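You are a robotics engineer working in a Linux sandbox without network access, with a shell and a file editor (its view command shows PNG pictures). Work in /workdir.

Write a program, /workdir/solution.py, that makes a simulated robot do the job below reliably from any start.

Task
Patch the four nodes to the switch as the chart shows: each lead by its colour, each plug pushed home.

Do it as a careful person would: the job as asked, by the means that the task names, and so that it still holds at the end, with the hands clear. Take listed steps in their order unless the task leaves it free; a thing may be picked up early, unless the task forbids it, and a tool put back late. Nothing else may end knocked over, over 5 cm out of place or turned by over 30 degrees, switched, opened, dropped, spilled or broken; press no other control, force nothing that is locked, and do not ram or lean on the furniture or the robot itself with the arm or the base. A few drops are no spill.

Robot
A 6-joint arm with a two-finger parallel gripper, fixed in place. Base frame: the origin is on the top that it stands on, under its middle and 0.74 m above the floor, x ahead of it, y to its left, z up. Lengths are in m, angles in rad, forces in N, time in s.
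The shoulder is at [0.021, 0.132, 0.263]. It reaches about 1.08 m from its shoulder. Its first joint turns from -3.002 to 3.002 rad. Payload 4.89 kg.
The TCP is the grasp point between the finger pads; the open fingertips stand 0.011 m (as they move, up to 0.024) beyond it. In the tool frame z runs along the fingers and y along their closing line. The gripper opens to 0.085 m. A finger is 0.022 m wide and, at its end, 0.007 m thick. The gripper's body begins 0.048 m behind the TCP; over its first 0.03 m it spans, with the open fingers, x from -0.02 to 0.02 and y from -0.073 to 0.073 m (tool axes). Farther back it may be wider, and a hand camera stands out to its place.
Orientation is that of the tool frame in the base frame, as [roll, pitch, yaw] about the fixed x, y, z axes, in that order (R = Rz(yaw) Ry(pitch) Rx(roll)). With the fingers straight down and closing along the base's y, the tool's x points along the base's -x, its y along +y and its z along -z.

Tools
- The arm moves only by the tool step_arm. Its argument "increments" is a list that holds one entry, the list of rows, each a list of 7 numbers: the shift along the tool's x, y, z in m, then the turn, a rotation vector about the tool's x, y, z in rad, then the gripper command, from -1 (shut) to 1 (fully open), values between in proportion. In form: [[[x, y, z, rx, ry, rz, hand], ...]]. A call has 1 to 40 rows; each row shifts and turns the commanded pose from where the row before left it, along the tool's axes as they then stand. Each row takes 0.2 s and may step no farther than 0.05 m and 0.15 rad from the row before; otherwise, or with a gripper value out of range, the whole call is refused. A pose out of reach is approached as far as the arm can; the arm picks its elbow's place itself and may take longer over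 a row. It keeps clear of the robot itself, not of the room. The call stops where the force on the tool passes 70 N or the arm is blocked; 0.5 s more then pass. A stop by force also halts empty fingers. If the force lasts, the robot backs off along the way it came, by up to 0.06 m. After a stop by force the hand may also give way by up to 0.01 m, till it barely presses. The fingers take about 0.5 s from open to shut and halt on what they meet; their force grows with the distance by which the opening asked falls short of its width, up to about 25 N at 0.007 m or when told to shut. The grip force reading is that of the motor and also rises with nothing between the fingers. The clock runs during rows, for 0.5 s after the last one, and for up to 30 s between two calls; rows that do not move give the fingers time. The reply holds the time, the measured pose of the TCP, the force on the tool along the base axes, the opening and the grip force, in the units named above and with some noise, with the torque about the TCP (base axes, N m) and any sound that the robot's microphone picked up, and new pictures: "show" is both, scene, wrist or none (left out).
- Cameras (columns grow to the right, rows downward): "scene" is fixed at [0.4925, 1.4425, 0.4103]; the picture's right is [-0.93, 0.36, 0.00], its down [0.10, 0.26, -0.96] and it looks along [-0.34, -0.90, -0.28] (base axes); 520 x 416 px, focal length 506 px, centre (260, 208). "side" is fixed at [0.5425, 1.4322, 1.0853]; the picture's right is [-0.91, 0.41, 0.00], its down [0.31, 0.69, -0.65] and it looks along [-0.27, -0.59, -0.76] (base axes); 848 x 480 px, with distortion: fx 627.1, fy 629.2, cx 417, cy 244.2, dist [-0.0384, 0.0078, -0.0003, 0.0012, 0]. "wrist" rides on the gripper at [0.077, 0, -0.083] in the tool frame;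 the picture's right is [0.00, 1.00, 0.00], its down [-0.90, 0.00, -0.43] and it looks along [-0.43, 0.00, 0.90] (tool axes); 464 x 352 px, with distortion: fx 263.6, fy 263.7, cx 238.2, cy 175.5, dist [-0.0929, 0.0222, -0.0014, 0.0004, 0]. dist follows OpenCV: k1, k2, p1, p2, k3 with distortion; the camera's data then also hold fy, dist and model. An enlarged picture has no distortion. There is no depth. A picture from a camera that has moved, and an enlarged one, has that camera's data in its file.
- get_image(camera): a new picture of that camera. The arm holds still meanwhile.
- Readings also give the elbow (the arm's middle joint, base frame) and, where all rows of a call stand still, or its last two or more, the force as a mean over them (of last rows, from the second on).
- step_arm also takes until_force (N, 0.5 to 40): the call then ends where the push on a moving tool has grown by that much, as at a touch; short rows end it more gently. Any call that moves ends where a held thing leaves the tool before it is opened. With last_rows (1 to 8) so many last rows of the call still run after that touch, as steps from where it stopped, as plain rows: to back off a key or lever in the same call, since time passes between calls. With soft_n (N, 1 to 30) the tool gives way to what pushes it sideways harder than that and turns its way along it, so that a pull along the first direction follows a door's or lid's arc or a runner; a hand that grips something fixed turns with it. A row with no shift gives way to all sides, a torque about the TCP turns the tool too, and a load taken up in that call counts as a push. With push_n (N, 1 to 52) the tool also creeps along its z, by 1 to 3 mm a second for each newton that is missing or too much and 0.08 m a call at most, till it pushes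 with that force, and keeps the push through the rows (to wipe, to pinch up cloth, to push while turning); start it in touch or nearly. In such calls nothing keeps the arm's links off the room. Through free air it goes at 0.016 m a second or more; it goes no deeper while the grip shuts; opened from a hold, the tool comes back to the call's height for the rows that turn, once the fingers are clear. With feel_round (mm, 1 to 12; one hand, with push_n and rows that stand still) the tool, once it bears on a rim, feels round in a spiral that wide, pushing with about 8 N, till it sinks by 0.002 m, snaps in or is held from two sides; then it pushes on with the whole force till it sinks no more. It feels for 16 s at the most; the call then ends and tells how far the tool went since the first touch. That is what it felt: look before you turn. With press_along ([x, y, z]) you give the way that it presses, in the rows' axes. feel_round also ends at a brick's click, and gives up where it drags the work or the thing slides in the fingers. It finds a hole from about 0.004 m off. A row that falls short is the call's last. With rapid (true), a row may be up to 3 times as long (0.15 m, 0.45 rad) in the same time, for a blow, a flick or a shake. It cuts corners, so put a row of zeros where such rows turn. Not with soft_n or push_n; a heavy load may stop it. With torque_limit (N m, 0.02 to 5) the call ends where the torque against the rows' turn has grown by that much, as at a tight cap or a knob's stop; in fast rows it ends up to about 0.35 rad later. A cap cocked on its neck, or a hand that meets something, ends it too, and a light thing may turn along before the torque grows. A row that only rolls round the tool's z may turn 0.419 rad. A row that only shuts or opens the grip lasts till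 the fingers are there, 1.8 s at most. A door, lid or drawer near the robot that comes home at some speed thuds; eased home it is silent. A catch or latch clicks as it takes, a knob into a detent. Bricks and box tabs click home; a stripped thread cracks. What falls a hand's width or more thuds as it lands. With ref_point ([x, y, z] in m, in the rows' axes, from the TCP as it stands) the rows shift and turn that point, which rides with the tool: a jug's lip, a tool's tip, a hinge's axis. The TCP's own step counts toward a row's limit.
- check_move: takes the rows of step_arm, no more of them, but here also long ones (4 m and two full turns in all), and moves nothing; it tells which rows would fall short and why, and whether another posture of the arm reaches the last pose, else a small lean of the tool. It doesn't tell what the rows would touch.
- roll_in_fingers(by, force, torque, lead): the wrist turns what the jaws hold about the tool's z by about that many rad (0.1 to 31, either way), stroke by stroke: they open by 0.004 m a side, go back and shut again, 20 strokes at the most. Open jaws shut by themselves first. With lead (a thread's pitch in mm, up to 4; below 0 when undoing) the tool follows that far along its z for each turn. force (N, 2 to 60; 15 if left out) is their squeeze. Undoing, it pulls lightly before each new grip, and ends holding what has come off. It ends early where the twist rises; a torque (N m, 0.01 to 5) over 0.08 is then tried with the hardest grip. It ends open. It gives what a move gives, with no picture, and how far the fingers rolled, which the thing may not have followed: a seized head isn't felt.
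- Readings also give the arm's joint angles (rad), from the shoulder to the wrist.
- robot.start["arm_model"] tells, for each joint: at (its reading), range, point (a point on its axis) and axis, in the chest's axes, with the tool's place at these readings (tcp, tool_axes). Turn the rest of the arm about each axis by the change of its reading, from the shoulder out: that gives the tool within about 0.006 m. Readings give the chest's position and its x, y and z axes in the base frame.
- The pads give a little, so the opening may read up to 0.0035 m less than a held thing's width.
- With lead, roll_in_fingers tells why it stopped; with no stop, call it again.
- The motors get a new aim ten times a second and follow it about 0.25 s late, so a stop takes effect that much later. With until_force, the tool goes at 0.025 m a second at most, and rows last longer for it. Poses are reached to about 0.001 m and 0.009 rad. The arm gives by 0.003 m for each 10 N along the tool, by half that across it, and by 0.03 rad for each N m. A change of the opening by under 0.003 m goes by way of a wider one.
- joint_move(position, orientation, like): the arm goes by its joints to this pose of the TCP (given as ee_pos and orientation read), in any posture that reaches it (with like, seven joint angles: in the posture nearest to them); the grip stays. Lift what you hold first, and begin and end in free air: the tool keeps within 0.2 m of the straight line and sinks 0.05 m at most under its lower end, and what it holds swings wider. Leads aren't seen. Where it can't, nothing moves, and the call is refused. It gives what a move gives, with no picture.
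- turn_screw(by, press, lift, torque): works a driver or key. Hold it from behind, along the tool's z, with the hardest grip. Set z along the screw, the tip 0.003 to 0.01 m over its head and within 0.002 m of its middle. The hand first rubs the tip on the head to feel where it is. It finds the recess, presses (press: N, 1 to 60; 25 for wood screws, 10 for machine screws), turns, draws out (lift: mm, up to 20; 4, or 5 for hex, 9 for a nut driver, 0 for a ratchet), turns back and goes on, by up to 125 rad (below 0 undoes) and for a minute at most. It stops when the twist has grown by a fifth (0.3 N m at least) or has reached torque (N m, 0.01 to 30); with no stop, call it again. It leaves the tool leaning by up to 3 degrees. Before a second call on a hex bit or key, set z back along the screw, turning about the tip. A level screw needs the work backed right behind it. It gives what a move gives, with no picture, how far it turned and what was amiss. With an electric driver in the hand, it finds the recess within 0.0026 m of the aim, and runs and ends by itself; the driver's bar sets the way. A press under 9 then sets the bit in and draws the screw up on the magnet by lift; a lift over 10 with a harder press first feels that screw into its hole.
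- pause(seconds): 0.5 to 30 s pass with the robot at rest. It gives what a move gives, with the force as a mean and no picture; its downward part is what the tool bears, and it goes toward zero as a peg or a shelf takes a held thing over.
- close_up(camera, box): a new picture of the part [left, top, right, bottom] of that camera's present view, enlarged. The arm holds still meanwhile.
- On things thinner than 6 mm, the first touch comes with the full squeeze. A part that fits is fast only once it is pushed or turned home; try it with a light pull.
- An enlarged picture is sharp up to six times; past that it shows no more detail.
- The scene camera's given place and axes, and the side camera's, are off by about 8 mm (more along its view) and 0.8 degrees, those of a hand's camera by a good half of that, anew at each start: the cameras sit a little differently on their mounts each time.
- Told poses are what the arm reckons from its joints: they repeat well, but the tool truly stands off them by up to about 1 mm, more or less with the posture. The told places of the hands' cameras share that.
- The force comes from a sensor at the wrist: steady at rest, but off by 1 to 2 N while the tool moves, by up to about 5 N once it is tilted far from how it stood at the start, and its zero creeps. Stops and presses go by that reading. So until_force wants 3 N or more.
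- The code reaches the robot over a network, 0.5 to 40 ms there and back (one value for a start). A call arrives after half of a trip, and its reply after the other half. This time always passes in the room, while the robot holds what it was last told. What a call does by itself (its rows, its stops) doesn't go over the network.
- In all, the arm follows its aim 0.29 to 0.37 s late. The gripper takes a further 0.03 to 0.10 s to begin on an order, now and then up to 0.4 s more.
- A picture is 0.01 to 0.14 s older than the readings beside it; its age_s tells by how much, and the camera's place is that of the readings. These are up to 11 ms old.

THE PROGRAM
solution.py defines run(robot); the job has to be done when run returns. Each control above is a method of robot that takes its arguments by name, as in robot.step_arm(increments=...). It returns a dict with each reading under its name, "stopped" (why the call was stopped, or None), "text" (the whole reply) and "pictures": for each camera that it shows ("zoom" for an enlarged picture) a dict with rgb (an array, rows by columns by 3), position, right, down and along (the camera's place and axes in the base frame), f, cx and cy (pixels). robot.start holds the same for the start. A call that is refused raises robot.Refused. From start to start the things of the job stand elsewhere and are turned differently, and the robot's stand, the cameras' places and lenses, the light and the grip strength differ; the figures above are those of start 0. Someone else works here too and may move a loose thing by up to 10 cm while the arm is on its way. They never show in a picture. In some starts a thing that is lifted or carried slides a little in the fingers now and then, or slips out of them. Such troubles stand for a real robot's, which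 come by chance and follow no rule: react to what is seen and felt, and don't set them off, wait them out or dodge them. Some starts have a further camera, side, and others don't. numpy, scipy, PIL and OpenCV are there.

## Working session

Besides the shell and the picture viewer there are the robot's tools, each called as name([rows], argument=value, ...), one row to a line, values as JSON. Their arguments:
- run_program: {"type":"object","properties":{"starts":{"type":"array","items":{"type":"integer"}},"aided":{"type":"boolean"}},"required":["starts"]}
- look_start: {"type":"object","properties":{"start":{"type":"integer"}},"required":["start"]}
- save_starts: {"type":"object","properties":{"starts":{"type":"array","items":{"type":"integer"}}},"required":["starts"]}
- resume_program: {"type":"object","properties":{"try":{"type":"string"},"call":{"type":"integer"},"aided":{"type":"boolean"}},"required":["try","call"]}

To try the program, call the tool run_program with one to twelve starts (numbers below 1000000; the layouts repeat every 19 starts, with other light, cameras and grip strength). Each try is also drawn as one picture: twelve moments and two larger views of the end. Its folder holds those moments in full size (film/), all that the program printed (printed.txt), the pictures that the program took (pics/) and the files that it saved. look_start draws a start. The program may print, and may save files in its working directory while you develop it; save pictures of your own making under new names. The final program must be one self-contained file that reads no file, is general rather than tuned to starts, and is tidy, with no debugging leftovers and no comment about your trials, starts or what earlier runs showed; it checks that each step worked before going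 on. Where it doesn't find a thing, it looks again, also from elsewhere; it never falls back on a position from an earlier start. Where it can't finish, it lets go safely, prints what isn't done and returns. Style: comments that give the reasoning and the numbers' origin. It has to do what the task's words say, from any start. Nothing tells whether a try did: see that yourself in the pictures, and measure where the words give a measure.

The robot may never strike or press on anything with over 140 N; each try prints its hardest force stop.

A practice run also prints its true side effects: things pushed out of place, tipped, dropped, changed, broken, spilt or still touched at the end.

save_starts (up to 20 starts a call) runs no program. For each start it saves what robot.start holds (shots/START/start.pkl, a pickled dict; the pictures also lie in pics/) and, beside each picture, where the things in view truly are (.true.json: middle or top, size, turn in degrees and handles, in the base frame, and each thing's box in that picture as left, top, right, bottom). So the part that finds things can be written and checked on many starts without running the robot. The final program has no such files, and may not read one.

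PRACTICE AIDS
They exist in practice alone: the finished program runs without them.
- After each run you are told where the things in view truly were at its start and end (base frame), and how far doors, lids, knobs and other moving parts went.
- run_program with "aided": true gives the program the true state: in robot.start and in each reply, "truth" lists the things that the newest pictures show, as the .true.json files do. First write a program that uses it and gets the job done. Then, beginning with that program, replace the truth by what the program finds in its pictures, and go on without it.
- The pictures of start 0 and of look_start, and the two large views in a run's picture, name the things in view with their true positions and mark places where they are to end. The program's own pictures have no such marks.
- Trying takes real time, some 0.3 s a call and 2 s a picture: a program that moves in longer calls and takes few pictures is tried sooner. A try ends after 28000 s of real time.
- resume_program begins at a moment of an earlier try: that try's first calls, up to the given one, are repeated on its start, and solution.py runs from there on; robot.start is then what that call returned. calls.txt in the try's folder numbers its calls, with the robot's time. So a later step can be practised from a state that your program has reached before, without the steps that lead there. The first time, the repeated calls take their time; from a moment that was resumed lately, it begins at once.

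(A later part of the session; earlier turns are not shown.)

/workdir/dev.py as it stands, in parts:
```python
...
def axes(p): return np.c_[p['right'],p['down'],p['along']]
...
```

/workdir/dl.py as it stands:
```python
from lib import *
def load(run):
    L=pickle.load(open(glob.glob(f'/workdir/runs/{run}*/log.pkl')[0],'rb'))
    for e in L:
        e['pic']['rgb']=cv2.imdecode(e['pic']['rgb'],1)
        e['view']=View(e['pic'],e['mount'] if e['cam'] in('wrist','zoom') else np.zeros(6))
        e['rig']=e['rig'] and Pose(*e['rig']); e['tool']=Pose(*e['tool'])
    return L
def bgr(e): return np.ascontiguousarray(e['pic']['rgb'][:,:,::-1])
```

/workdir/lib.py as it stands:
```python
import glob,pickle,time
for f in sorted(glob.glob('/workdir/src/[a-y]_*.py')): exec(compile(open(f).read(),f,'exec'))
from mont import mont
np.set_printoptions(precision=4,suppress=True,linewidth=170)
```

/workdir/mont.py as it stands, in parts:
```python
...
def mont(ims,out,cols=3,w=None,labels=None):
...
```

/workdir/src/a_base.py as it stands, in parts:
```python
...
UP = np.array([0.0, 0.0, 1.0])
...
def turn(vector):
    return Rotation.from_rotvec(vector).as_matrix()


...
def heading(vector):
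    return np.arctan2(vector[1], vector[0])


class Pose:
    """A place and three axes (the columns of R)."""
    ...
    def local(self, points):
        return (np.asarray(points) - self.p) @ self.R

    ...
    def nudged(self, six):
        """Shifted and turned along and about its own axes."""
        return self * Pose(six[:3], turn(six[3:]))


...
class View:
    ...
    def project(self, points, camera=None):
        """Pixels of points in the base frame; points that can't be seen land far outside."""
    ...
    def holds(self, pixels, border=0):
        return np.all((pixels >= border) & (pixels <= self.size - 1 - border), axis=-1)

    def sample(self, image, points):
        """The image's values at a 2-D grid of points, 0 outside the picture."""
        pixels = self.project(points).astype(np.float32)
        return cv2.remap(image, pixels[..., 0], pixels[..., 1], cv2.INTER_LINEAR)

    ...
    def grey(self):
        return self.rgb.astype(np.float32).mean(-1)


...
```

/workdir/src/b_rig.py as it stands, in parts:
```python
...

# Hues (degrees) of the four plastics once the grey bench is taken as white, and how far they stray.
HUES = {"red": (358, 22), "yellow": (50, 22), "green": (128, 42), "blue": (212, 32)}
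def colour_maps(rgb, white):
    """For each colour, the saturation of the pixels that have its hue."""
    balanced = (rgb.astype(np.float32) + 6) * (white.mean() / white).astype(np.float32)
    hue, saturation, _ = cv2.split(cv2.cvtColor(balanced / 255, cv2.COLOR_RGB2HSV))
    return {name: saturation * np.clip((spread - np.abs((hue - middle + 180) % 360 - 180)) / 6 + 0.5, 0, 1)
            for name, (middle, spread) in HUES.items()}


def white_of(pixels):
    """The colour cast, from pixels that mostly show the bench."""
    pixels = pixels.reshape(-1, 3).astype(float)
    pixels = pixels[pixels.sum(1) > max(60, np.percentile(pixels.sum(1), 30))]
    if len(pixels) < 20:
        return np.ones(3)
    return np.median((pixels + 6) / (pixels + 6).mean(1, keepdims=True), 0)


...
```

run_program(starts=[38,30,31,32,34,29,37], aided=true)

```text
start 38: the program ran to its end; ended at 34 s after 27 calls; force stops 0; side effects: none; picture: runs/012_start38/film.png
truly, at the start (base frame, m): red patch lead middle [0.31, 0.762, 0.003]; red patch plug middle [0.216, 0.759, 0.006], turned 78.0 degrees; red patch plug middle [0.225, 0.801, 0.007], turned 79.0 degrees; green patch lead middle [0.234, 0.6, 0.003]; green patch plug middle [0.142, 0.584, 0.006], turned 87.0 degrees; green patch plug middle [0.144, 0.627, 0.006], turned 87.0 degrees; yellow patch lead middle [0.22, 0.806, 0.003]; yellow patch plug middle [0.131, 0.776, 0.006], turned 95.0 degrees; yellow patch plug middle [0.127, 0.819, 0.006], turned 95.0 degrees; blue patch lead middle [0.238, 0.721, 0.003]; blue patch plug middle [0.163, 0.683, 0.006], turned 120.0 degrees; blue patch plug middle [0.141, 0.72, 0.006], turned 120.0 degrees; orange t-shirt middle [0.127, 0.393, 0.03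], its own corners (two of the hem, then the upper outer ends) [[0.162, 0.382, 0.001], [0.152, 0.324, 0.002], [0.171, 0.361, 0.023], [0.092, 0.393, 0.001]], the middle of its top edge [0.093, 0.329, 0.002], 21% lying open; patch rig middle [0.031, 0.737, 0.039], turned 89.0 degrees; patch chart middle [-0.11, 0.755, 0.13], turned 97.0 degrees
truly, at the end (base frame, m): red patch lead middle [0.31, 0.762, 0.003]; red patch plug middle [0.216, 0.759, 0.006], turned 78.0 degrees; red patch plug middle [0.225, 0.801, 0.007], turned 79.0 degrees; green patch lead middle [0.234, 0.6, 0.003]; green patch plug middle [0.142, 0.584, 0.006], turned 87.0 degrees; green patch plug middle [0.144, 0.627, 0.006], turned 87.0 degrees; yellow patch lead middle [0.22, 0.806, 0.003]; yellow patch plug middle [0.131, 0.776, 0.006], turned 95.0 degrees; yellow patch plug middle [0.127, 0.819, 0.006], turned 95.0 degrees; blue patch lead middle [0.238, 0.721, 0.003]; blue patch plug middle [0.163, 0.683, 0.006], turned 120.0 degrees; blue patch plug middle [0.141, 0.72, 0.006], turned 120.0 degrees; patch rig middle [0.031, 0.737, 0.039], turned 89.0 degrees; yellow node module middle [0.178, 0.955, 0.03], turned 90.0 degrees; green node module middle [0.083, 0.955, 0.03], turned 90.0 degrees; orange node module middle [0.178, 0.997, 0.03], turned 90.0 degrees

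start 30: the program ran to its end; ended at 37 s after 27 calls; force stops 0; side effects: none; picture: runs/012_start30/film.png
truly, at the start (base frame, m): red patch lead middle [0.284, 0.778, 0.003]; red patch plug middle [0.193, 0.758, 0.006], turned 90.0 degrees; red patch plug middle [0.193, 0.801, 0.006], turned 87.0 degrees; green patch lead middle [0.323, 0.622, 0.003]; green patch plug middle [0.231, 0.602, 0.006], turned 90.0 degrees; green patch plug middle [0.232, 0.645, 0.006], turned 90.0 degrees; yellow patch lead middle [0.312, 0.845, 0.019]; yellow patch plug middle [0.224, 0.858, 0.009], turned -7.0 degrees; yellow patch plug middle [0.235, 0.892, 0.007], turned 151.0 degrees; blue patch lead middle [0.25, 0.676, 0.003]; blue patch plug middle [0.157, 0.661, 0.006], turned 84.0 degrees; blue patch plug middle [0.161, 0.704, 0.006], turned 84.0 degrees
truly, at the end (base frame, m): red patch lead middle [0.284, 0.778, 0.003]; red patch plug middle [0.193, 0.758, 0.006], turned 90.0 degrees; red patch plug middle [0.193, 0.801, 0.006], turned 87.0 degrees; green patch lead middle [0.323, 0.622, 0.003]; green patch plug middle [0.231, 0.602, 0.006], turned 90.0 degrees; green patch plug middle [0.232, 0.645, 0.006], turned 90.0 degrees; yellow patch lead middle [0.312, 0.845, 0.019]; yellow patch plug middle [0.224, 0.858, 0.009], turned -7.0 degrees; yellow patch plug middle [0.235, 0.892, 0.007], turned 151.0 degrees; blue patch lead middle [0.25, 0.676, 0.003]; blue patch plug middle [0.157, 0.661, 0.006], turned 84.0 degrees; blue patch plug middle [0.161, 0.704, 0.006], turned 84.0 degrees; patch rig middle [0.036, 0.737, 0.04], turned 91.0 degrees; yellow node module middle [0.176, 0.955, 0.031], turned 90.0 degrees; green node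 module middle [0.081, 0.955, 0.031], turned 90.0 degrees; orange node module middle [0.176, 0.997, 0.031], turned 90.0 degrees

start 31: the program ran to its end; ended at 35 s after 27 calls; force stops 0; side effects: none; picture: runs/012_start31/film.png
truly, at the start (base frame, m): red patch lead middle [0.251, 0.781, 0.003]; red patch plug middle [0.162, 0.752, 0.006], turned 95.0 degrees; red patch plug middle [0.158, 0.795, 0.006], turned 95.0 degrees; green patch lead middle [0.318, 0.6, 0.004]; green patch plug middle [0.224, 0.595, 0.006], turned 80.0 degrees; green patch plug middle [0.231, 0.637, 0.007], turned 81.0 degrees; yellow patch lead middle [0.316, 0.865, 0.003]; yellow patch plug middle [0.23, 0.827, 0.006], turned 100.0 degrees; yellow patch plug middle [0.223, 0.87, 0.006], turned 100.0 degrees; blue patch lead middle [0.232, 0.637, 0.003]; blue patch plug middle [0.138, 0.64, 0.006], turned 75.0 degrees; blue patch plug middle [0.149, 0.681, 0.006], turned 75.0 degrees
truly, at the end (base frame, m): red patch lead middle [0.251, 0.781, 0.003]; red patch plug middle [0.162, 0.752, 0.006], turned 95.0 degrees; red patch plug middle [0.158, 0.795, 0.006], turned 95.0 degrees; green patch lead middle [0.318, 0.6, 0.004]; green patch plug middle [0.224, 0.595, 0.006], turned 80.0 degrees; green patch plug middle [0.231, 0.637, 0.007], turned 81.0 degrees; yellow patch lead middle [0.316, 0.865, 0.003]; yellow patch plug middle [0.23, 0.827, 0.006], turned 100.0 degrees; yellow patch plug middle [0.223, 0.87, 0.006], turned 100.0 degrees; blue patch lead middle [0.232, 0.637, 0.003]; blue patch plug middle [0.138, 0.64, 0.006], turned 75.0 degrees; blue patch plug middle [0.149, 0.681, 0.006], turned 75.0 degrees; patch rig middle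 [0.036, 0.74, 0.04], turned 90.0 degrees; yellow node module middle [0.176, 0.955, 0.031], turned 90.0 degrees; green node module middle [0.081, 0.955, 0.031], turned 90.0 degrees; orange node module middle [0.176, 0.997, 0.031], turned 90.0 degrees

start 32: the program ran to its end; ended at 34 s after 27 calls; force stops 0; side effects: none; picture: runs/012_start32/film.png
truly, at the start (base frame, m): red patch lead middle [0.245, 0.788, 0.003]; red patch plug middle [0.155, 0.76, 0.006], turned 93.0 degrees; red patch plug middle [0.152, 0.803, 0.006], turned 93.0 degrees; green patch lead middle [0.332, 0.618, 0.003]; green patch plug middle [0.242, 0.592, 0.006], turned 94.0 degrees; green patch plug middle [0.24, 0.635, 0.006], turned 94.0 degrees; yellow patch lead middle [0.344, 0.816, 0.003]; yellow patch plug middle [0.255, 0.79, 0.007], turned 92.0 degrees; yellow patch plug middle [0.252, 0.833, 0.006], turned 93.0 degrees; blue patch lead middle [0.249, 0.684, 0.003]; blue patch plug middle [0.156, 0.67, 0.006], turned 85.0 degrees; blue patch plug middle [0.16, 0.713, 0.006], turned 85.0 degrees
truly, at the end (base frame, m): red patch lead middle [0.245, 0.788, 0.003]; red patch plug middle [0.155, 0.76, 0.006], turned 93.0 degrees; red patch plug middle [0.152, 0.803, 0.006], turned 93.0 degrees; green patch lead middle [0.332, 0.618, 0.003]; green patch plug middle [0.242, 0.592, 0.006], turned 94.0 degrees; green patch plug middle [0.24, 0.635, 0.006], turned 94.0 degrees; yellow patch lead middle [0.344, 0.816, 0.003]; yellow patch plug middle [0.255, 0.79, 0.007], turned 92.0 degrees; yellow patch plug middle [0.252, 0.833, 0.006], turned 93.0 degrees; blue patch lead middle [0.249, 0.684, 0.003]; blue patch plug middle [0.156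, 0.67, 0.006], turned 85.0 degrees; blue patch plug middle [0.16, 0.713, 0.006], turned 85.0 degrees; patch rig middle [0.048, 0.742, 0.04], turned 89.0 degrees; yellow node module middle [0.178, 0.955, 0.031], turned 90.0 degrees; green node module middle [0.083, 0.955, 0.031], turned 90.0 degrees; orange node module middle [0.178, 0.997, 0.031], turned 90.0 degrees

start 34: the program ran to its end; ended at 35 s after 27 calls; force stops 0; side effects: none; picture: runs/012_start34/film.png
truly, at the start (base frame, m): red patch lead middle [0.231, 0.783, 0.003]; red patch plug middle [0.143, 0.754, 0.006], turned 95.0 degrees; red patch plug middle [0.137, 0.795, 0.006], turned 92.0 degrees; green patch lead middle [0.312, 0.61, 0.003]; green patch plug middle [0.219, 0.6, 0.006], turned 83.0 degrees; green patch plug middle [0.224, 0.643, 0.006], turned 83.0 degrees; yellow patch lead middle [0.241, 0.834, 0.004]; yellow patch plug middle [0.153, 0.862, 0.006], turned 60.0 degrees; yellow patch plug middle [0.163, 0.88, 0.006], turned 73.0 degrees; blue patch lead middle [0.308, 0.759, 0.004]; blue patch plug middle [0.217, 0.737, 0.006], turned 90.0 degrees; blue patch plug middle [0.216, 0.779, 0.007], turned 90.0 degrees; patch chart middle [-0.111, 0.748, 0.13], turned 91.0 degrees; patch rig middle [0.038, 0.74, 0.04], turned 90.0 degrees; orange t-shirt middle [0.127, 0.393, 0.03], its own corners (two of the hem, then the upper outer ends) [[0.162, 0.382, 0.002], [0.152, 0.324, 0.002], [0.171, 0.361, 0.023], [0.092, 0.393, 0.002]], the middle of its top edge [0.093, 0.33, 0.002], 21% lying open
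truly, at the end (base frame, m): red patch lead middle [0.231, 0.783, 0.003]; red patch plug middle [0.143, 0.754, 0.006], turned 95.0 degrees; red patch plug middle [0.137, 0.795, 0.006], turned 92.0 degrees; green patch lead middle [0.312, 0.61, 0.003]; green patch plug middle [0.219, 0.6, 0.006], turned 83.0 degrees; green patch plug middle [0.224, 0.643, 0.006], turned 83.0 degrees; yellow patch lead middle [0.241, 0.834, 0.004]; yellow patch plug middle [0.153, 0.862, 0.006], turned 60.0 degrees; yellow patch plug middle [0.163, 0.88, 0.006], turned 73.0 degrees; blue patch lead middle [0.308, 0.759, 0.004]; blue patch plug middle [0.217, 0.737, 0.006], turned 90.0 degrees; blue patch plug middle [0.216, 0.779, 0.007], turned 90.0 degrees; patch rig middle [0.038, 0.74, 0.04], turned 90.0 degrees; yellow node module middle [0.178, 0.955, 0.031], turned 90.0 degrees; green node module middle [0.083, 0.955, 0.031], turned 90.0 degrees; orange node module middle [0.178, 0.997, 0.031], turned 90.0 degrees

start 29: the program ran to its end; ended at 32 s after 27 calls; force stops 0; side effects: none; picture: runs/012_start29/film.png
truly, at the start (base frame, m): red patch lead middle [0.671, -0.222, 0.003]; red patch plug middle [0.696, -0.313, 0.006], turned -178.0 degrees; red patch plug middle [0.653, -0.314, 0.006], turned -178.0 degrees; green patch lead middle [0.811, -0.213, 0.003]; green patch plug middle [0.857, -0.295, 0.006], turned -164.0 degrees; green patch plug middle [0.816, -0.307, 0.006], turned -164.0 degrees; yellow patch lead middle [0.559, -0.205, 0.003]; yellow patch plug middle [0.595, -0.292, 0.006], turned -171.0 degrees; yellow patch plug middle [0.552, -0.299, 0.006], turned -171.0 degrees; blue patch lead middle [0.763, -0.283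, 0.003]; blue patch plug middle [0.773, -0.376, 0.006], turned 173.0 degrees; blue patch plug middle [0.73, -0.371, 0.006], turned 173.0 degrees; power module middle [0.495, -0.222, 0.026], turned 180.0 degrees; grey relay middle [0.453, -0.222, 0.023], turned -180.0 degrees
truly, at the end (base frame, m): red patch lead middle [0.671, -0.222, 0.003]; red patch plug middle [0.696, -0.313, 0.006], turned -178.0 degrees; red patch plug middle [0.653, -0.314, 0.006], turned -178.0 degrees; green patch lead middle [0.811, -0.213, 0.003]; green patch plug middle [0.857, -0.295, 0.006], turned -164.0 degrees; green patch plug middle [0.816, -0.307, 0.006], turned -164.0 degrees; yellow patch lead middle [0.559, -0.205, 0.003]; yellow patch plug middle [0.595, -0.292, 0.006], turned -171.0 degrees; yellow patch plug middle [0.552, -0.299, 0.006], turned -171.0 degrees; blue patch lead middle [0.763, -0.283, 0.003]; blue patch plug middle [0.773, -0.376, 0.006], turned 173.0 degrees; blue patch plug middle [0.73, -0.371, 0.006], turned 173.0 degrees; patch rig middle [0.711, -0.48, 0.04], turned -179.0 degrees; green node module middle [0.495, -0.417, 0.031], turned -180.0 degrees; yellow node module middle [0.495, -0.322, 0.031], turned -180.0 degrees; red node module middle [0.453, -0.417, 0.031], turned -180.0 degrees

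start 37: the program ran to its end; ended at 33 s after 27 calls; force stops 0; side effects: none; picture: runs/012_start37/film.png
truly, at the start (base frame, m): red patch lead middle [0.652, -0.197, 0.003]; red patch plug middle [0.695, -0.28, 0.006], turned -166.0 degrees; red patch plug middle [0.653, -0.291, 0.006], turned -166.0 degrees; green patch lead middle [0.864, -0.227, 0.003]; green patch plug middle [0.864, -0.321, 0.006], turned 167.0 degrees; green patch plug middle [0.822, -0.311, 0.006], turned 167.0 degrees; yellow patch lead middle [0.55, -0.189, 0.003]; yellow patch plug middle [0.59, -0.274, 0.006], turned -168.0 degrees; yellow patch plug middle [0.548, -0.283, 0.006], turned -168.0 degrees; blue patch lead middle [0.781, -0.215, 0.003]; blue patch plug middle [0.782, -0.309, 0.006], turned 167.0 degrees; blue patch plug middle [0.74, -0.299, 0.006], turned 167.0 degrees; orange node module middle [0.453, -0.322, 0.031], turned -180.0 degrees; grey relay middle [0.453, -0.222, 0.023], turned -180.0 degrees; yellow node module middle [0.495, -0.322, 0.031], turned -180.0 degrees; power module middle [0.495, -0.222, 0.026], turned 180.0 degrees
truly, at the end (base frame, m): red patch lead middle [0.652, -0.197, 0.003]; red patch plug middle [0.695, -0.28, 0.006], turned -166.0 degrees; red patch plug middle [0.653, -0.291, 0.006], turned -166.0 degrees; green patch lead middle [0.864, -0.227, 0.003]; green patch plug middle [0.864, -0.321, 0.006], turned 167.0 degrees; green patch plug middle [0.822, -0.311, 0.006], turned 167.0 degrees; yellow patch lead middle [0.55, -0.189, 0.003]; yellow patch plug middle [0.59, -0.274, 0.006], turned -168.0 degrees; yellow patch plug middle [0.548, -0.283, 0.006], turned -168.0 degrees; blue patch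 lead middle [0.781, -0.215, 0.003]; blue patch plug middle [0.782, -0.309, 0.006], turned 167.0 degrees; blue patch plug middle [0.74, -0.299, 0.006], turned 167.0 degrees; patch rig middle [0.697, -0.418, 0.04], turned -179.0 degrees; yellow node module middle [0.495, -0.322, 0.031], turned -180.0 degrees; power module middle [0.495, -0.222, 0.026], turned 180.0 degrees; green node module middle [0.495, -0.417, 0.031], turned -180.0 degrees
```

```bash
cd /workdir && python3 -c "
from dl import *
ims=[];lab=[]
for s in (38,30,31,32,34,29,37):
    S=[e for e in load('012_start%d'%s) if e['tag']=='survey']; ims.append(bgr(S[3 if s!=31 else 0])); lab.append(str(s))
    if s==30: ims.append(bgr(S[2])); lab.append(str(s))
mont(ims,'v/m.png',4,None,lab)
"
```

```text
(no output)
```

View /workdir/v/m.png

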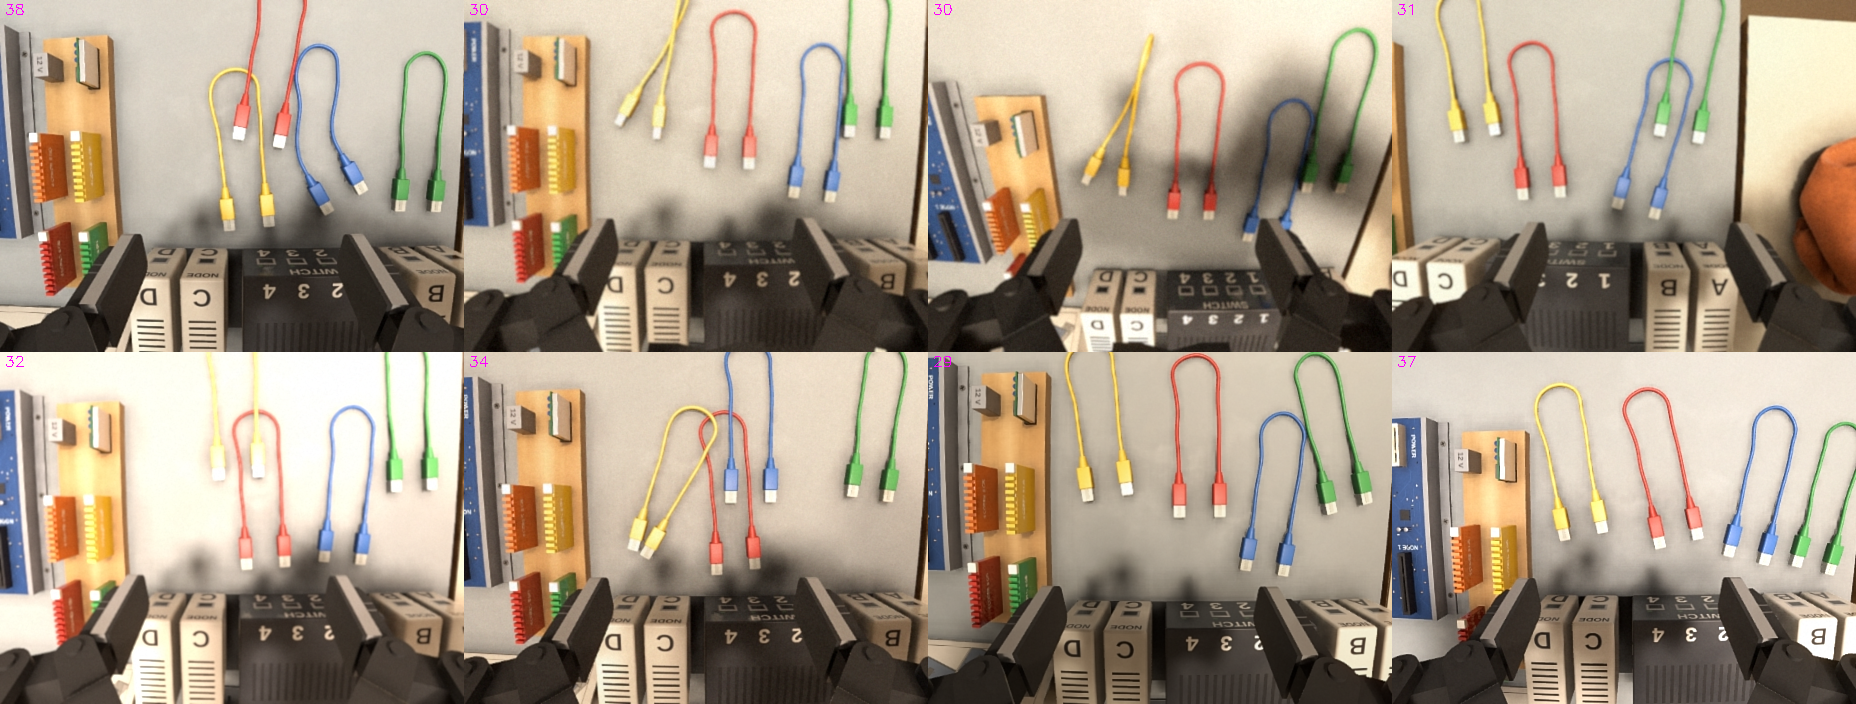

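```bash
cd /workdir && cat > src/c_leads.py <<'EOF'


# ---------------------------------------------------------------- the leads
# A plug's frame: origin in the middle of the coloured boot, x towards the cable, z up.
# Sizes are measured from enlarged hand-camera pictures.

BOOT = np.array([0.0115, 0.007, 0.006])  # half sizes
PLUG_END = 0.024  # the nose's tip and the cone's tip both lie this far from the origin
CABLE_RADIUS = 0.0018


def corners(low, high):
    return np.array(np.meshgrid(*zip(low, high))).reshape(3, -1).T


def ring(x, radius):
    angles = np.arange(12) * np.pi / 6
    return np.column_stack([np.full(12, x), radius * np.cos(angles), radius * np.sin(angles)])


# The boot's edges are rounded by about 1 mm, which takes 0.6 mm off each of them.
BOOT_SHAPE = np.vstack([corners(-half, half) for half in BOOT - 0.0006 * (1 - np.eye(3))])
CONE_SHAPE = np.vstack([ring(BOOT[0], 0.0046), ring(PLUG_END, 0.003)])
STUB_SHAPE = np.vstack([ring(PLUG_END, CABLE_RADIUS), ring(0.05, CABLE_RADIUS)])
NOSE_SHAPE = corners((-PLUG_END, -0.00585, -0.004), (-BOOT[0], 0.00585, 0.004))
# The left pad and its links in the tool's frame, with the hand wide open.
OPEN_FINGER = (corners((-0.012, 0.041, -0.03), (0.012, 0.052, 0.012)),
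               corners((-0.015, 0.041, -0.06), (0.015, 0.075, -0.016)))


def plug_pose(p, yaw, pitch):
    """A positive pitch lifts the cable's end."""
    return Pose(p, turn(yaw * UP) @ turn([0, -pitch, 0]))


def yaw_of(pose):
    return heading(pose.R[:, 0])


def pitch_of(pose):
    return np.arcsin(np.clip(pose.R[2, 0], -1, 1))


def outside(outline, pixels):
    """How far the pixels lie outside the convex hull of `outline`; negative inside."""
    hull = outline[cv2.convexHull(outline.astype(np.float32), returnPoints=False).ravel()]
    edges = np.roll(hull, -1, 0) - hull
    normals = edges[:, ::-1] * [1, -1] / (np.linalg.norm(edges, axis=1, keepdims=True) + 1e-9)
    return (pixels @ normals.T - (hull * normals).sum(1)).max(1)


class LeadView(View):
    """A hand-camera picture that also tells how much of each pixel each colour covers."""

    def __init__(self, picture, mount, white, open_hand=None):
        super().__init__(picture, mount)
        self.cover = {}
        reach = 2 * round(self.focal[0] / 130) + 1  # about a cable's width, at any enlargement
        for name, saturation in colour_maps(self.rgb, white).items():
            # Glare pales a lead and shade deepens it, so edges are set against the strongest colour nearby.
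            level = cv2.blur(cv2.dilate(cv2.GaussianBlur(saturation, (0, 0), 0.6), np.ones((reach, reach))), (3, 3))
            self.cover[name] = np.clip((saturation - 0.06) / (np.maximum(level, 0.3) - 0.06) * 1.6 - 0.3, 0, 1)
        self.coloured = np.max(list(self.cover.values()), 0)
        self.clear = np.ones(self.rgb.shape[:2], np.float32)
        for part in OPEN_FINGER if open_hand else ():
            for side in (1, -1):
                outline = self.project(open_hand(part * [1, side, 1])).astype(np.int32)
                cv2.fillConvexPoly(self.clear, cv2.convexHull(outline), 0)

    def hidden(self, colour):
        """Where a lead of this colour may be although it doesn't show."""
        others = np.max([cover for name, cover in self.cover.items() if name != colour], 0)
        return np.maximum(cv2.dilate(others, np.ones((3, 3))) * (1 - self.cover[colour]), 1 - self.clear)


def presence(views, colour, points, blur=0.5):
    """0 to 1 for each point of a 2-D grid: do all the pictures that can see it show this colour there?"""
    total, weight = 0.0, 0.0
    for view in views:
        seen = view.sample(np.dstack([cv2.GaussianBlur(view.cover[colour], (0, 0), blur), 1 - view.hidden(colour)]), points)
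        total, weight = total + seen[..., 1] * np.log(seen[..., 0] + 0.05), weight + seen[..., 1]
    return np.exp(total / np.maximum(weight, 1e-3)) * np.clip(weight - 0.8, 0, 1)


def fit_plug(views, colour, guess, sigmas):
    """(pose, misfit) of the plug whose outline best matches the colour in these pictures.

    `sigmas` say how far it may be from `guess`, along and about its own axes. A misfit of 0 is
    a perfect match, and 1 is no match at all.
    """
    sigmas = np.r_[sigmas, 0.0004]  # the last unknown is how much the colour bleeds over its edge
    free = np.flatnonzero(sigmas)
    state = np.zeros(7)

    def distances(view, pose, pixels, pixel_size):
        def beyond(shape):
            return outside(view.project(pose(shape)), pixels) * pixel_size
        body = beyond(BOOT_SHAPE)
        if pose.local(view.camera.p)[0] < -BOOT[0]:  # from the front, the nose hides some of the boot
            body = np.maximum(body, -beyond(NOSE_SHAPE))
        return np.minimum(body, beyond(CONE_SHAPE)), beyond(STUB_SHAPE)

    for band, softness in ((0.004, 0.0015), (0.0015, 0.0)):
        pose, patches = guess.nudged(state[:6]), []
        for view in views:
            pixel_size = view.camera.local(pose.p)[2] / view.focal[0]
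            outline = view.project(pose(np.vstack([BOOT_SHAPE, CONE_SHAPE])))
            low = np.maximum(outline.min(0) - band / pixel_size, 0).astype(int)
            high = np.minimum(outline.max(0) + band / pixel_size + 1, view.size).astype(int)
            if pixel_size <= 0 or (high - low).min() < 4:
                continue
            stride = max(1, int(band / 4 / pixel_size))
            pixels = np.mgrid[low[0]:high[0]:stride, low[1]:high[1]:stride].reshape(2, -1).T
            pixels = pixels[np.abs(distances(view, pose, pixels, pixel_size)[0]) < band]
            edge = max(softness, 1.5 * pixel_size, stride * pixel_size)
            cover = cv2.GaussianBlur(view.cover[colour], (0, 0), 0.3 * edge / pixel_size)
            patches.append((view, pixels, pixel_size, edge, cover[pixels[:, 1], pixels[:, 0]],
                            1 - view.hidden(colour)[pixels[:, 1], pixels[:, 0]]))
        seen = sum(patch[-1].sum() for patch in patches)
        if seen < 100:
            return guess, 1.0

        def misses(values):
            state[free] = values
            pose, out = guess.nudged(state[:6]), []
            for view, pixels, pixel_size, edge, cover, weight in patches:
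                drawn = 0.5 - 0.5 * np.tanh(2 * (np.minimum(*distances(view, pose, pixels, pixel_size)) - state[6]) / edge)
                out.append((drawn - cover) * weight)
            # Neighbouring pixels err alike, so all of them together count as about 100 readings to 0.15.
            return np.r_[np.concatenate(out) / 0.15 * np.sqrt(100 / seen), values / sigmas[free]]

        best = least_squares(misses, state[free], x_scale=np.minimum(sigmas[free], [0.001] * 3 + [0.05] * 3 + [0.001])[free]
                             if False else np.array([0.001] * 3 + [0.05] * 3 + [0.001])[free],
                             diff_step=None, max_nfev=12, ftol=2e-3)
        misfit = np.sum(misses(best.x)[:-len(free)] ** 2) * 0.15 ** 2 / 100 / 0.4
    return guess.nudged(state[:6]), misfit
EOF
cat > t4.py <<'EOF'
from dl import *
def surveys(run):
    L=load(run); S=[e for e in L if e['tag']=='survey']
    return [S[i:i+4] for i in range(0,len(S)-3,4)]
def leadviews(S):
    white=white_of(np.vstack([e['pic']['rgb'][:200,100:360].reshape(-1,3) for e in S]))
    return [LeadView(e['pic'],e['mount'],white,e['tool']) for e in S],white
COL={'red':(0,0,255),'green':(0,255,0),'blue':(255,80,0),'yellow':(0,255,255)}
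def show(v):
    im=sum(v.cover[c][...,None]*np.array(COL[c]) for c in COL)+ (1-v.clear[...,None])*50+v.grey[...,None]*.25
    return np.clip(im,0,255).astype(np.uint8)
if __name__=='__main__':
    ims=[]
    for r,k,i in (('012_start32',0,3),('012_start32',0,2),('012_start30',0,2),('012_start34',0,3),('010_start20',4,2),('010_start24',2,0)):
        V,w=leadviews(surveys(r)[k]); print(w); ims.append(show(V[i]))
    mont(ims,'v/m.png',3,620)
EOF
python3 t4.py
```

```text
[1.051  1.0043 0.9413]
[1.051  1.0043 0.9413]
[1.0728 1.0128 0.9147]
[1.0856 1.0062 0.9081]
[1.0718 1.0035 0.9241]
[1.0749 0.9971 0.9269]
```

View /workdir/v/m.png

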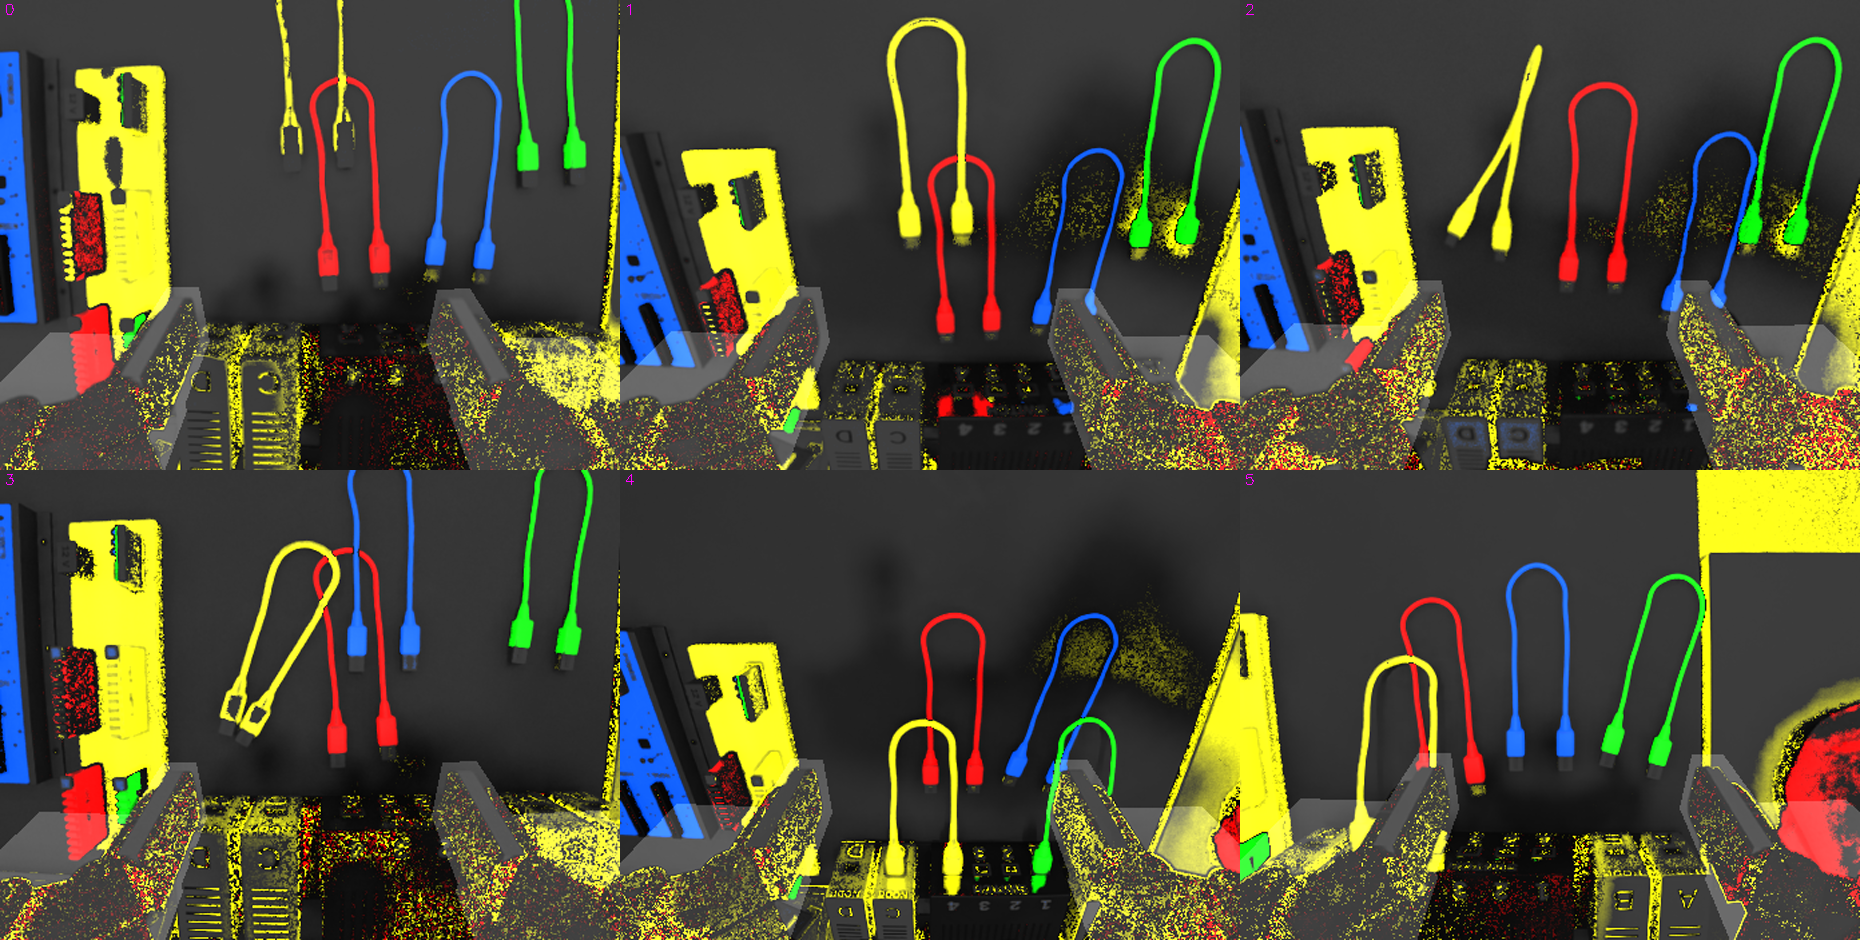

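```bash
cd /workdir && cat > t5.py <<'EOF'
from t4 import *
import os
def bal(rgb,white):
    x=cv2.GaussianBlur(rgb.astype(np.float32),(0,0),.6); b=x*(white.mean()/white).astype(np.float32)
    t=np.clip((x.max(-1,keepdims=True)-235)/15,0,1); b=b*(1-t)+x*t
    return cv2.cvtColor((b+6)/255,cv2.COLOR_RGB2HSV)
R={k:[] for k in list(COL)+['wood','edge','table','bench','node','ymod']}
for run in sorted(glob.glob('runs/01[02]*')):
    L=load(os.path.basename(run)); S=[e for e in L if e['tag']=='survey'][:4]; V,w=leadviews(S)
    for e in L:
        if e['tag'] in('','chart'): continue
        h=bal(e['pic']['rgb'],w); v=e['view']; cl=LeadView(e['pic'],e['mount'],w,e['tool']).clear if e['tag']=='survey' else None
        def put(k,P):
            px=v.project(np.array(P)).round().astype(int).reshape(-1,2); px=px[v.holds(px)]
            if cl is not None: px=px[cl[px[:,1],px[:,0]]>0]
            R[k]+=list(h[px[:,1],px[:,0]])
        for t in e['truth']:
            if 'plug' in t['name'] and (e['tag']=='survey' or e['cam']=='zoom'): put(t['name'].split()[0],np.array(t['centre'])+[0,0,.003])
        if e['tag']=='survey':
            if e['rig'].R[0,0]>.9:
                put('wood',[[x,.94,.012] for x in(.13,.23,.24)]); put('table',[[.25,.5,0],[.15,.52,0]])
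            put('bench',e['rig'](np.array([[d,s,0] for d in (.01,.02,.28) for s in np.arange(-.15,.15,.02)]))) if e in S else 0
            put('node',e['rig'](np.array([[0,s,.01] for s in (-.16,-.09,.09,.16)]))) if e in S else 0
for k,a in R.items():
    if not a: continue
    a=np.array(a); 
    if k=='red': a[:,0]=(a[:,0]+180)%360-180
    for lo,hi in ((0,.35),(.35,.7),(.7,.95),(.95,2)):
        b=a[(a[:,2]>=lo)&(a[:,2]<hi)]
        if len(b): print(k,lo,len(b),'H',np.percentile(b[:,0],[3,50,97]).round(),'S',np.percentile(b[:,1],[3,50,97]).round(2))
EOF
python3 t5.py
```

```text
red 0.35 18 H [4. 5. 7.] S [0.61 0.64 0.78]
red 0.7 55 H [4. 4. 6.] S [0.37 0.59 0.65]
red 0.95 84 H [ 5.  7. 11.] S [0.32 0.5  0.66]
green 0 28 H [ 82. 110. 114.] S [0.42 0.47 0.51]
green 0.35 48 H [113. 119. 126.] S [0.36 0.42 0.5 ]
green 0.7 88 H [118. 122. 126.] S [0.29 0.39 0.46]
green 0.95 12 H [105. 110. 122.] S [0.29 0.32 0.43]
blue 0.35 34 H [219. 220. 222.] S [0.45 0.53 0.57]
blue 0.7 68 H [219. 221. 223.] S [0.39 0.44 0.55]
blue 0.95 51 H [216. 221. 223.] S [0.34 0.45 0.55]
yellow 0 12 H [34. 36. 40.] S [0.69 0.72 0.81]
yellow 0.35 26 H [39. 40. 43.] S [0.65 0.71 0.87]
yellow 0.7 31 H [40. 43. 59.] S [0.4  0.66 0.78]
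yellow 0.95 96 H [42. 56. 61.] S [0.12 0.49 0.7 ]
wood 0.35 99 H [29. 31. 32.] S [0.43 0.52 0.58]
wood 0.7 41 H [31. 32. 33.] S [0.4  0.46 0.52]
table 0.35 15 H [29. 32. 35.] S [0.23 0.29 0.32]
table 0.7 23 H [31. 34. 67.] S [0.07 0.2  0.26]
table 0.95 26 H [ 33.  43. 132.] S [0.   0.19 0.26]
bench 0 75 H [15. 29. 42.] S [0.03 0.08 0.13]
bench 0.35 650 H [ 12.  32. 340.] S [0.   0.03 0.09]
bench 0.7 466 H [  6.  37. 348.] S [0.   0.01 0.13]
bench 0.95 103 H [ 30.  38. 298.] S [0.   0.09 0.14]
node 0 2 H [26. 30. 33.] S [0.09 0.13 0.17]
node 0.35 95 H [25. 29. 35.] S [0.08 0.13 0.19]
node 0.7 7 H [22. 28. 34.] S [0.06 0.1  0.16]
```

```bash
cd /workdir && python3 -c "
from t4 import *
S=surveys('012_start32')[0]
for e in S:
  for t in e['truth']:
    if t['name']=='yellow patch plug':
        p=e['view'].project(np.array(t['centre'])+[0,0,.006]).round().astype(int)
        print(p,[tuple(int(c) for c in e['pic']['rgb'][p[1],p[0]+k]) for k in (-12,-6,0,3,12)])
"
```

```text
[129 104] [(198, 136, 120), (228, 216, 157), (255, 255, 183), (255, 255, 191), (191, 173, 156)]
[ 92 108] [(232, 217, 198), (243, 228, 169), (254, 255, 171), (255, 255, 177), (189, 168, 149)]
[130 165] [(228, 127, 107), (255, 252, 193), (254, 253, 221), (255, 255, 225), (253, 232, 209)]
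[ 94 167] [(255, 255, 242), (253, 254, 203), (255, 254, 218), (255, 255, 213), (235, 213, 192)]
[257 165] [(115, 104, 94), (224, 164, 46), (218, 160, 40), (210, 153, 44), (108, 96, 84)]
[218 168] [(144, 129, 115), (253, 195, 72), (255, 199, 71), (253, 195, 70), (138, 123, 111)]
[258 102] [(236, 215, 196), (255, 251, 188), (253, 255, 241), (255, 255, 231), (255, 240, 220)]
[218 105] [(247, 227, 209), (254, 251, 186), (255, 255, 230), (255, 255, 224), (246, 227, 207)]
```

```bash
cd /workdir && python3 - <<'EOF'
s=open('src/c_leads.py').read()
a=s.index('class LeadView'); b=s.index('def presence')
s=s[:a]+'''class LeadView(View):
    """A hand-camera picture that also tells how much of each pixel each colour covers.

    `open_hand` is the tool's pose if the fingers stand wide open; they then hide part of the bench.
    """

    def __init__(self, picture, mount, white, open_hand=None):
        super().__init__(picture, mount)
        hue, saturation, value = balanced(self.rgb, white)
        reach = 2 * round(self.focal[0] / 130) + 1  # about a cable's width, at any enlargement
        self.cover = {}
        for name, (_, _, deep) in COLOURS.items():
            # Glare pales a lead and shade deepens it, so edges are set against the strongest colour nearby.
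            least = deep * np.interp(value, (0.6, 1.0), (0.85, 0.3)).astype(np.float32)
            strength = saturation * hue_match(name, hue, value)
            level = np.maximum(cv2.blur(cv2.dilate(strength, np.ones((reach, reach))), (3, 3)), least)
            self.cover[name] = np.clip((strength / level - 0.52) / 0.4 + 0.5, 0, 1)
        fingers = np.zeros(hue.shape, np.float32)
        for part in OPEN_FINGER if open_hand else ():
            for side in (1, -1):
                outline = self.project(open_hand(part * [1, side, 1])).astype(np.int32)
                cv2.fillConvexPoly(fingers, cv2.convexHull(outline), 1)
        # Where a lead may be although it doesn't show: behind the fingers or another lead, or lost in glare.
        self.hidden = {}
        for name, cover in self.cover.items():
            others = cv2.dilate(np.max([c for n, c in self.cover.items() if n != name], 0), np.ones((3, 3)))
            if name == "yellow":
                others = np.maximum(others, self.rgb[..., :2].min(-1) > 248)
            self.hidden[name] = np.maximum(others * (1 - cover), fingers)


'''+s[b:]
s=s.replace('view.hidden(colour)','view.hidden[colour]')
s=s.replace('''x_scale=np.minimum(sigmas[free], [0.001] * 3 + [0.05] * 3 + [0.001])[free]
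                             if False else np.array([0.001] * 3 + [0.05] * 3 + [0.001])[free],
                             diff_step=None, max_nfev=12, ftol=2e-3)''','''max_nfev=12, ftol=2e-3,
                             x_scale=np.array([0.001] * 3 + [0.05] * 3 + [0.001])[free])''')
s=s.replace('''OPEN_FINGER = (corners((-0.012, 0.041, -0.03), (0.012, 0.052, 0.012)),
               corners((-0.015, 0.041, -0.06), (0.015, 0.075, -0.016)))''','''OPEN_FINGER = (corners((-0.012, 0.0415, -0.03), (0.0115, 0.053, 0.0115)),
               corners((-0.015, 0.0415, -0.06), (0.014, 0.075, -0.024)))''')
open('src/c_leads.py','w').write(s)
s=open('src/b_rig.py').read()
a=s.index('# Hues (degrees)'); b=s.index('def white_of')
s=s[:a]+'''# Once the grey bench is taken as white: each plastic's lowest and highest hue (degrees), and its
# saturation in the shade.
COLOURS = {"red": (-20, 16, 0.6), "yellow": (36, 72, 0.7), "green": (78, 170, 0.45), "blue": (185, 245, 0.5)}


def balanced(rgb, white):
    """Hue, saturation and value with the colour cast taken out."""
    raw = cv2.GaussianBlur(rgb.astype(np.float32), (0, 0), 0.55)
    rgb = (raw + 6) * (white.mean() / white).astype(np.float32)  # the 6 quietens the grain in the dark
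    # A channel that is cut off at 255 would truly be at least as bright as the others.
    rgb = np.where(raw > 250, rgb.max(-1, keepdims=True), rgb)
    return cv2.split(cv2.cvtColor(rgb / 255, cv2.COLOR_RGB2HSV))


def hue_match(name, hue, value):
    low, high, _ = COLOURS[name]
    if name == "yellow":  # in deep shade it turns as orange as wood is in the light
        low = low - 8 * np.clip(1 - value / 0.5, 0, 1)
    hue = (hue + 60) % 360 - 60
    return np.clip(np.minimum(hue - low, high - hue) / 4 + 0.5, 0, 1)


def colour_maps(rgb, white):
    """For each colour, the saturation of the pixels that have its hue."""
    hue, saturation, value = balanced(rgb, white)
    return {name: saturation * hue_match(name, hue, value) for name in COLOURS}


'''+s[b:]
open('src/b_rig.py','w').write(s)
s=open('t4.py').read().replace("(1-v.clear[...,None])*50","v.hidden['yellow'][...,None]*50")
open('t4.py','w').write(s)
EOF
python3 t4.py
```

```text
[1.051  1.0043 0.9413]
[1.051  1.0043 0.9413]
[1.0728 1.0128 0.9147]
[1.0856 1.0062 0.9081]
[1.0718 1.0035 0.9241]
[1.0749 0.9971 0.9269]
```

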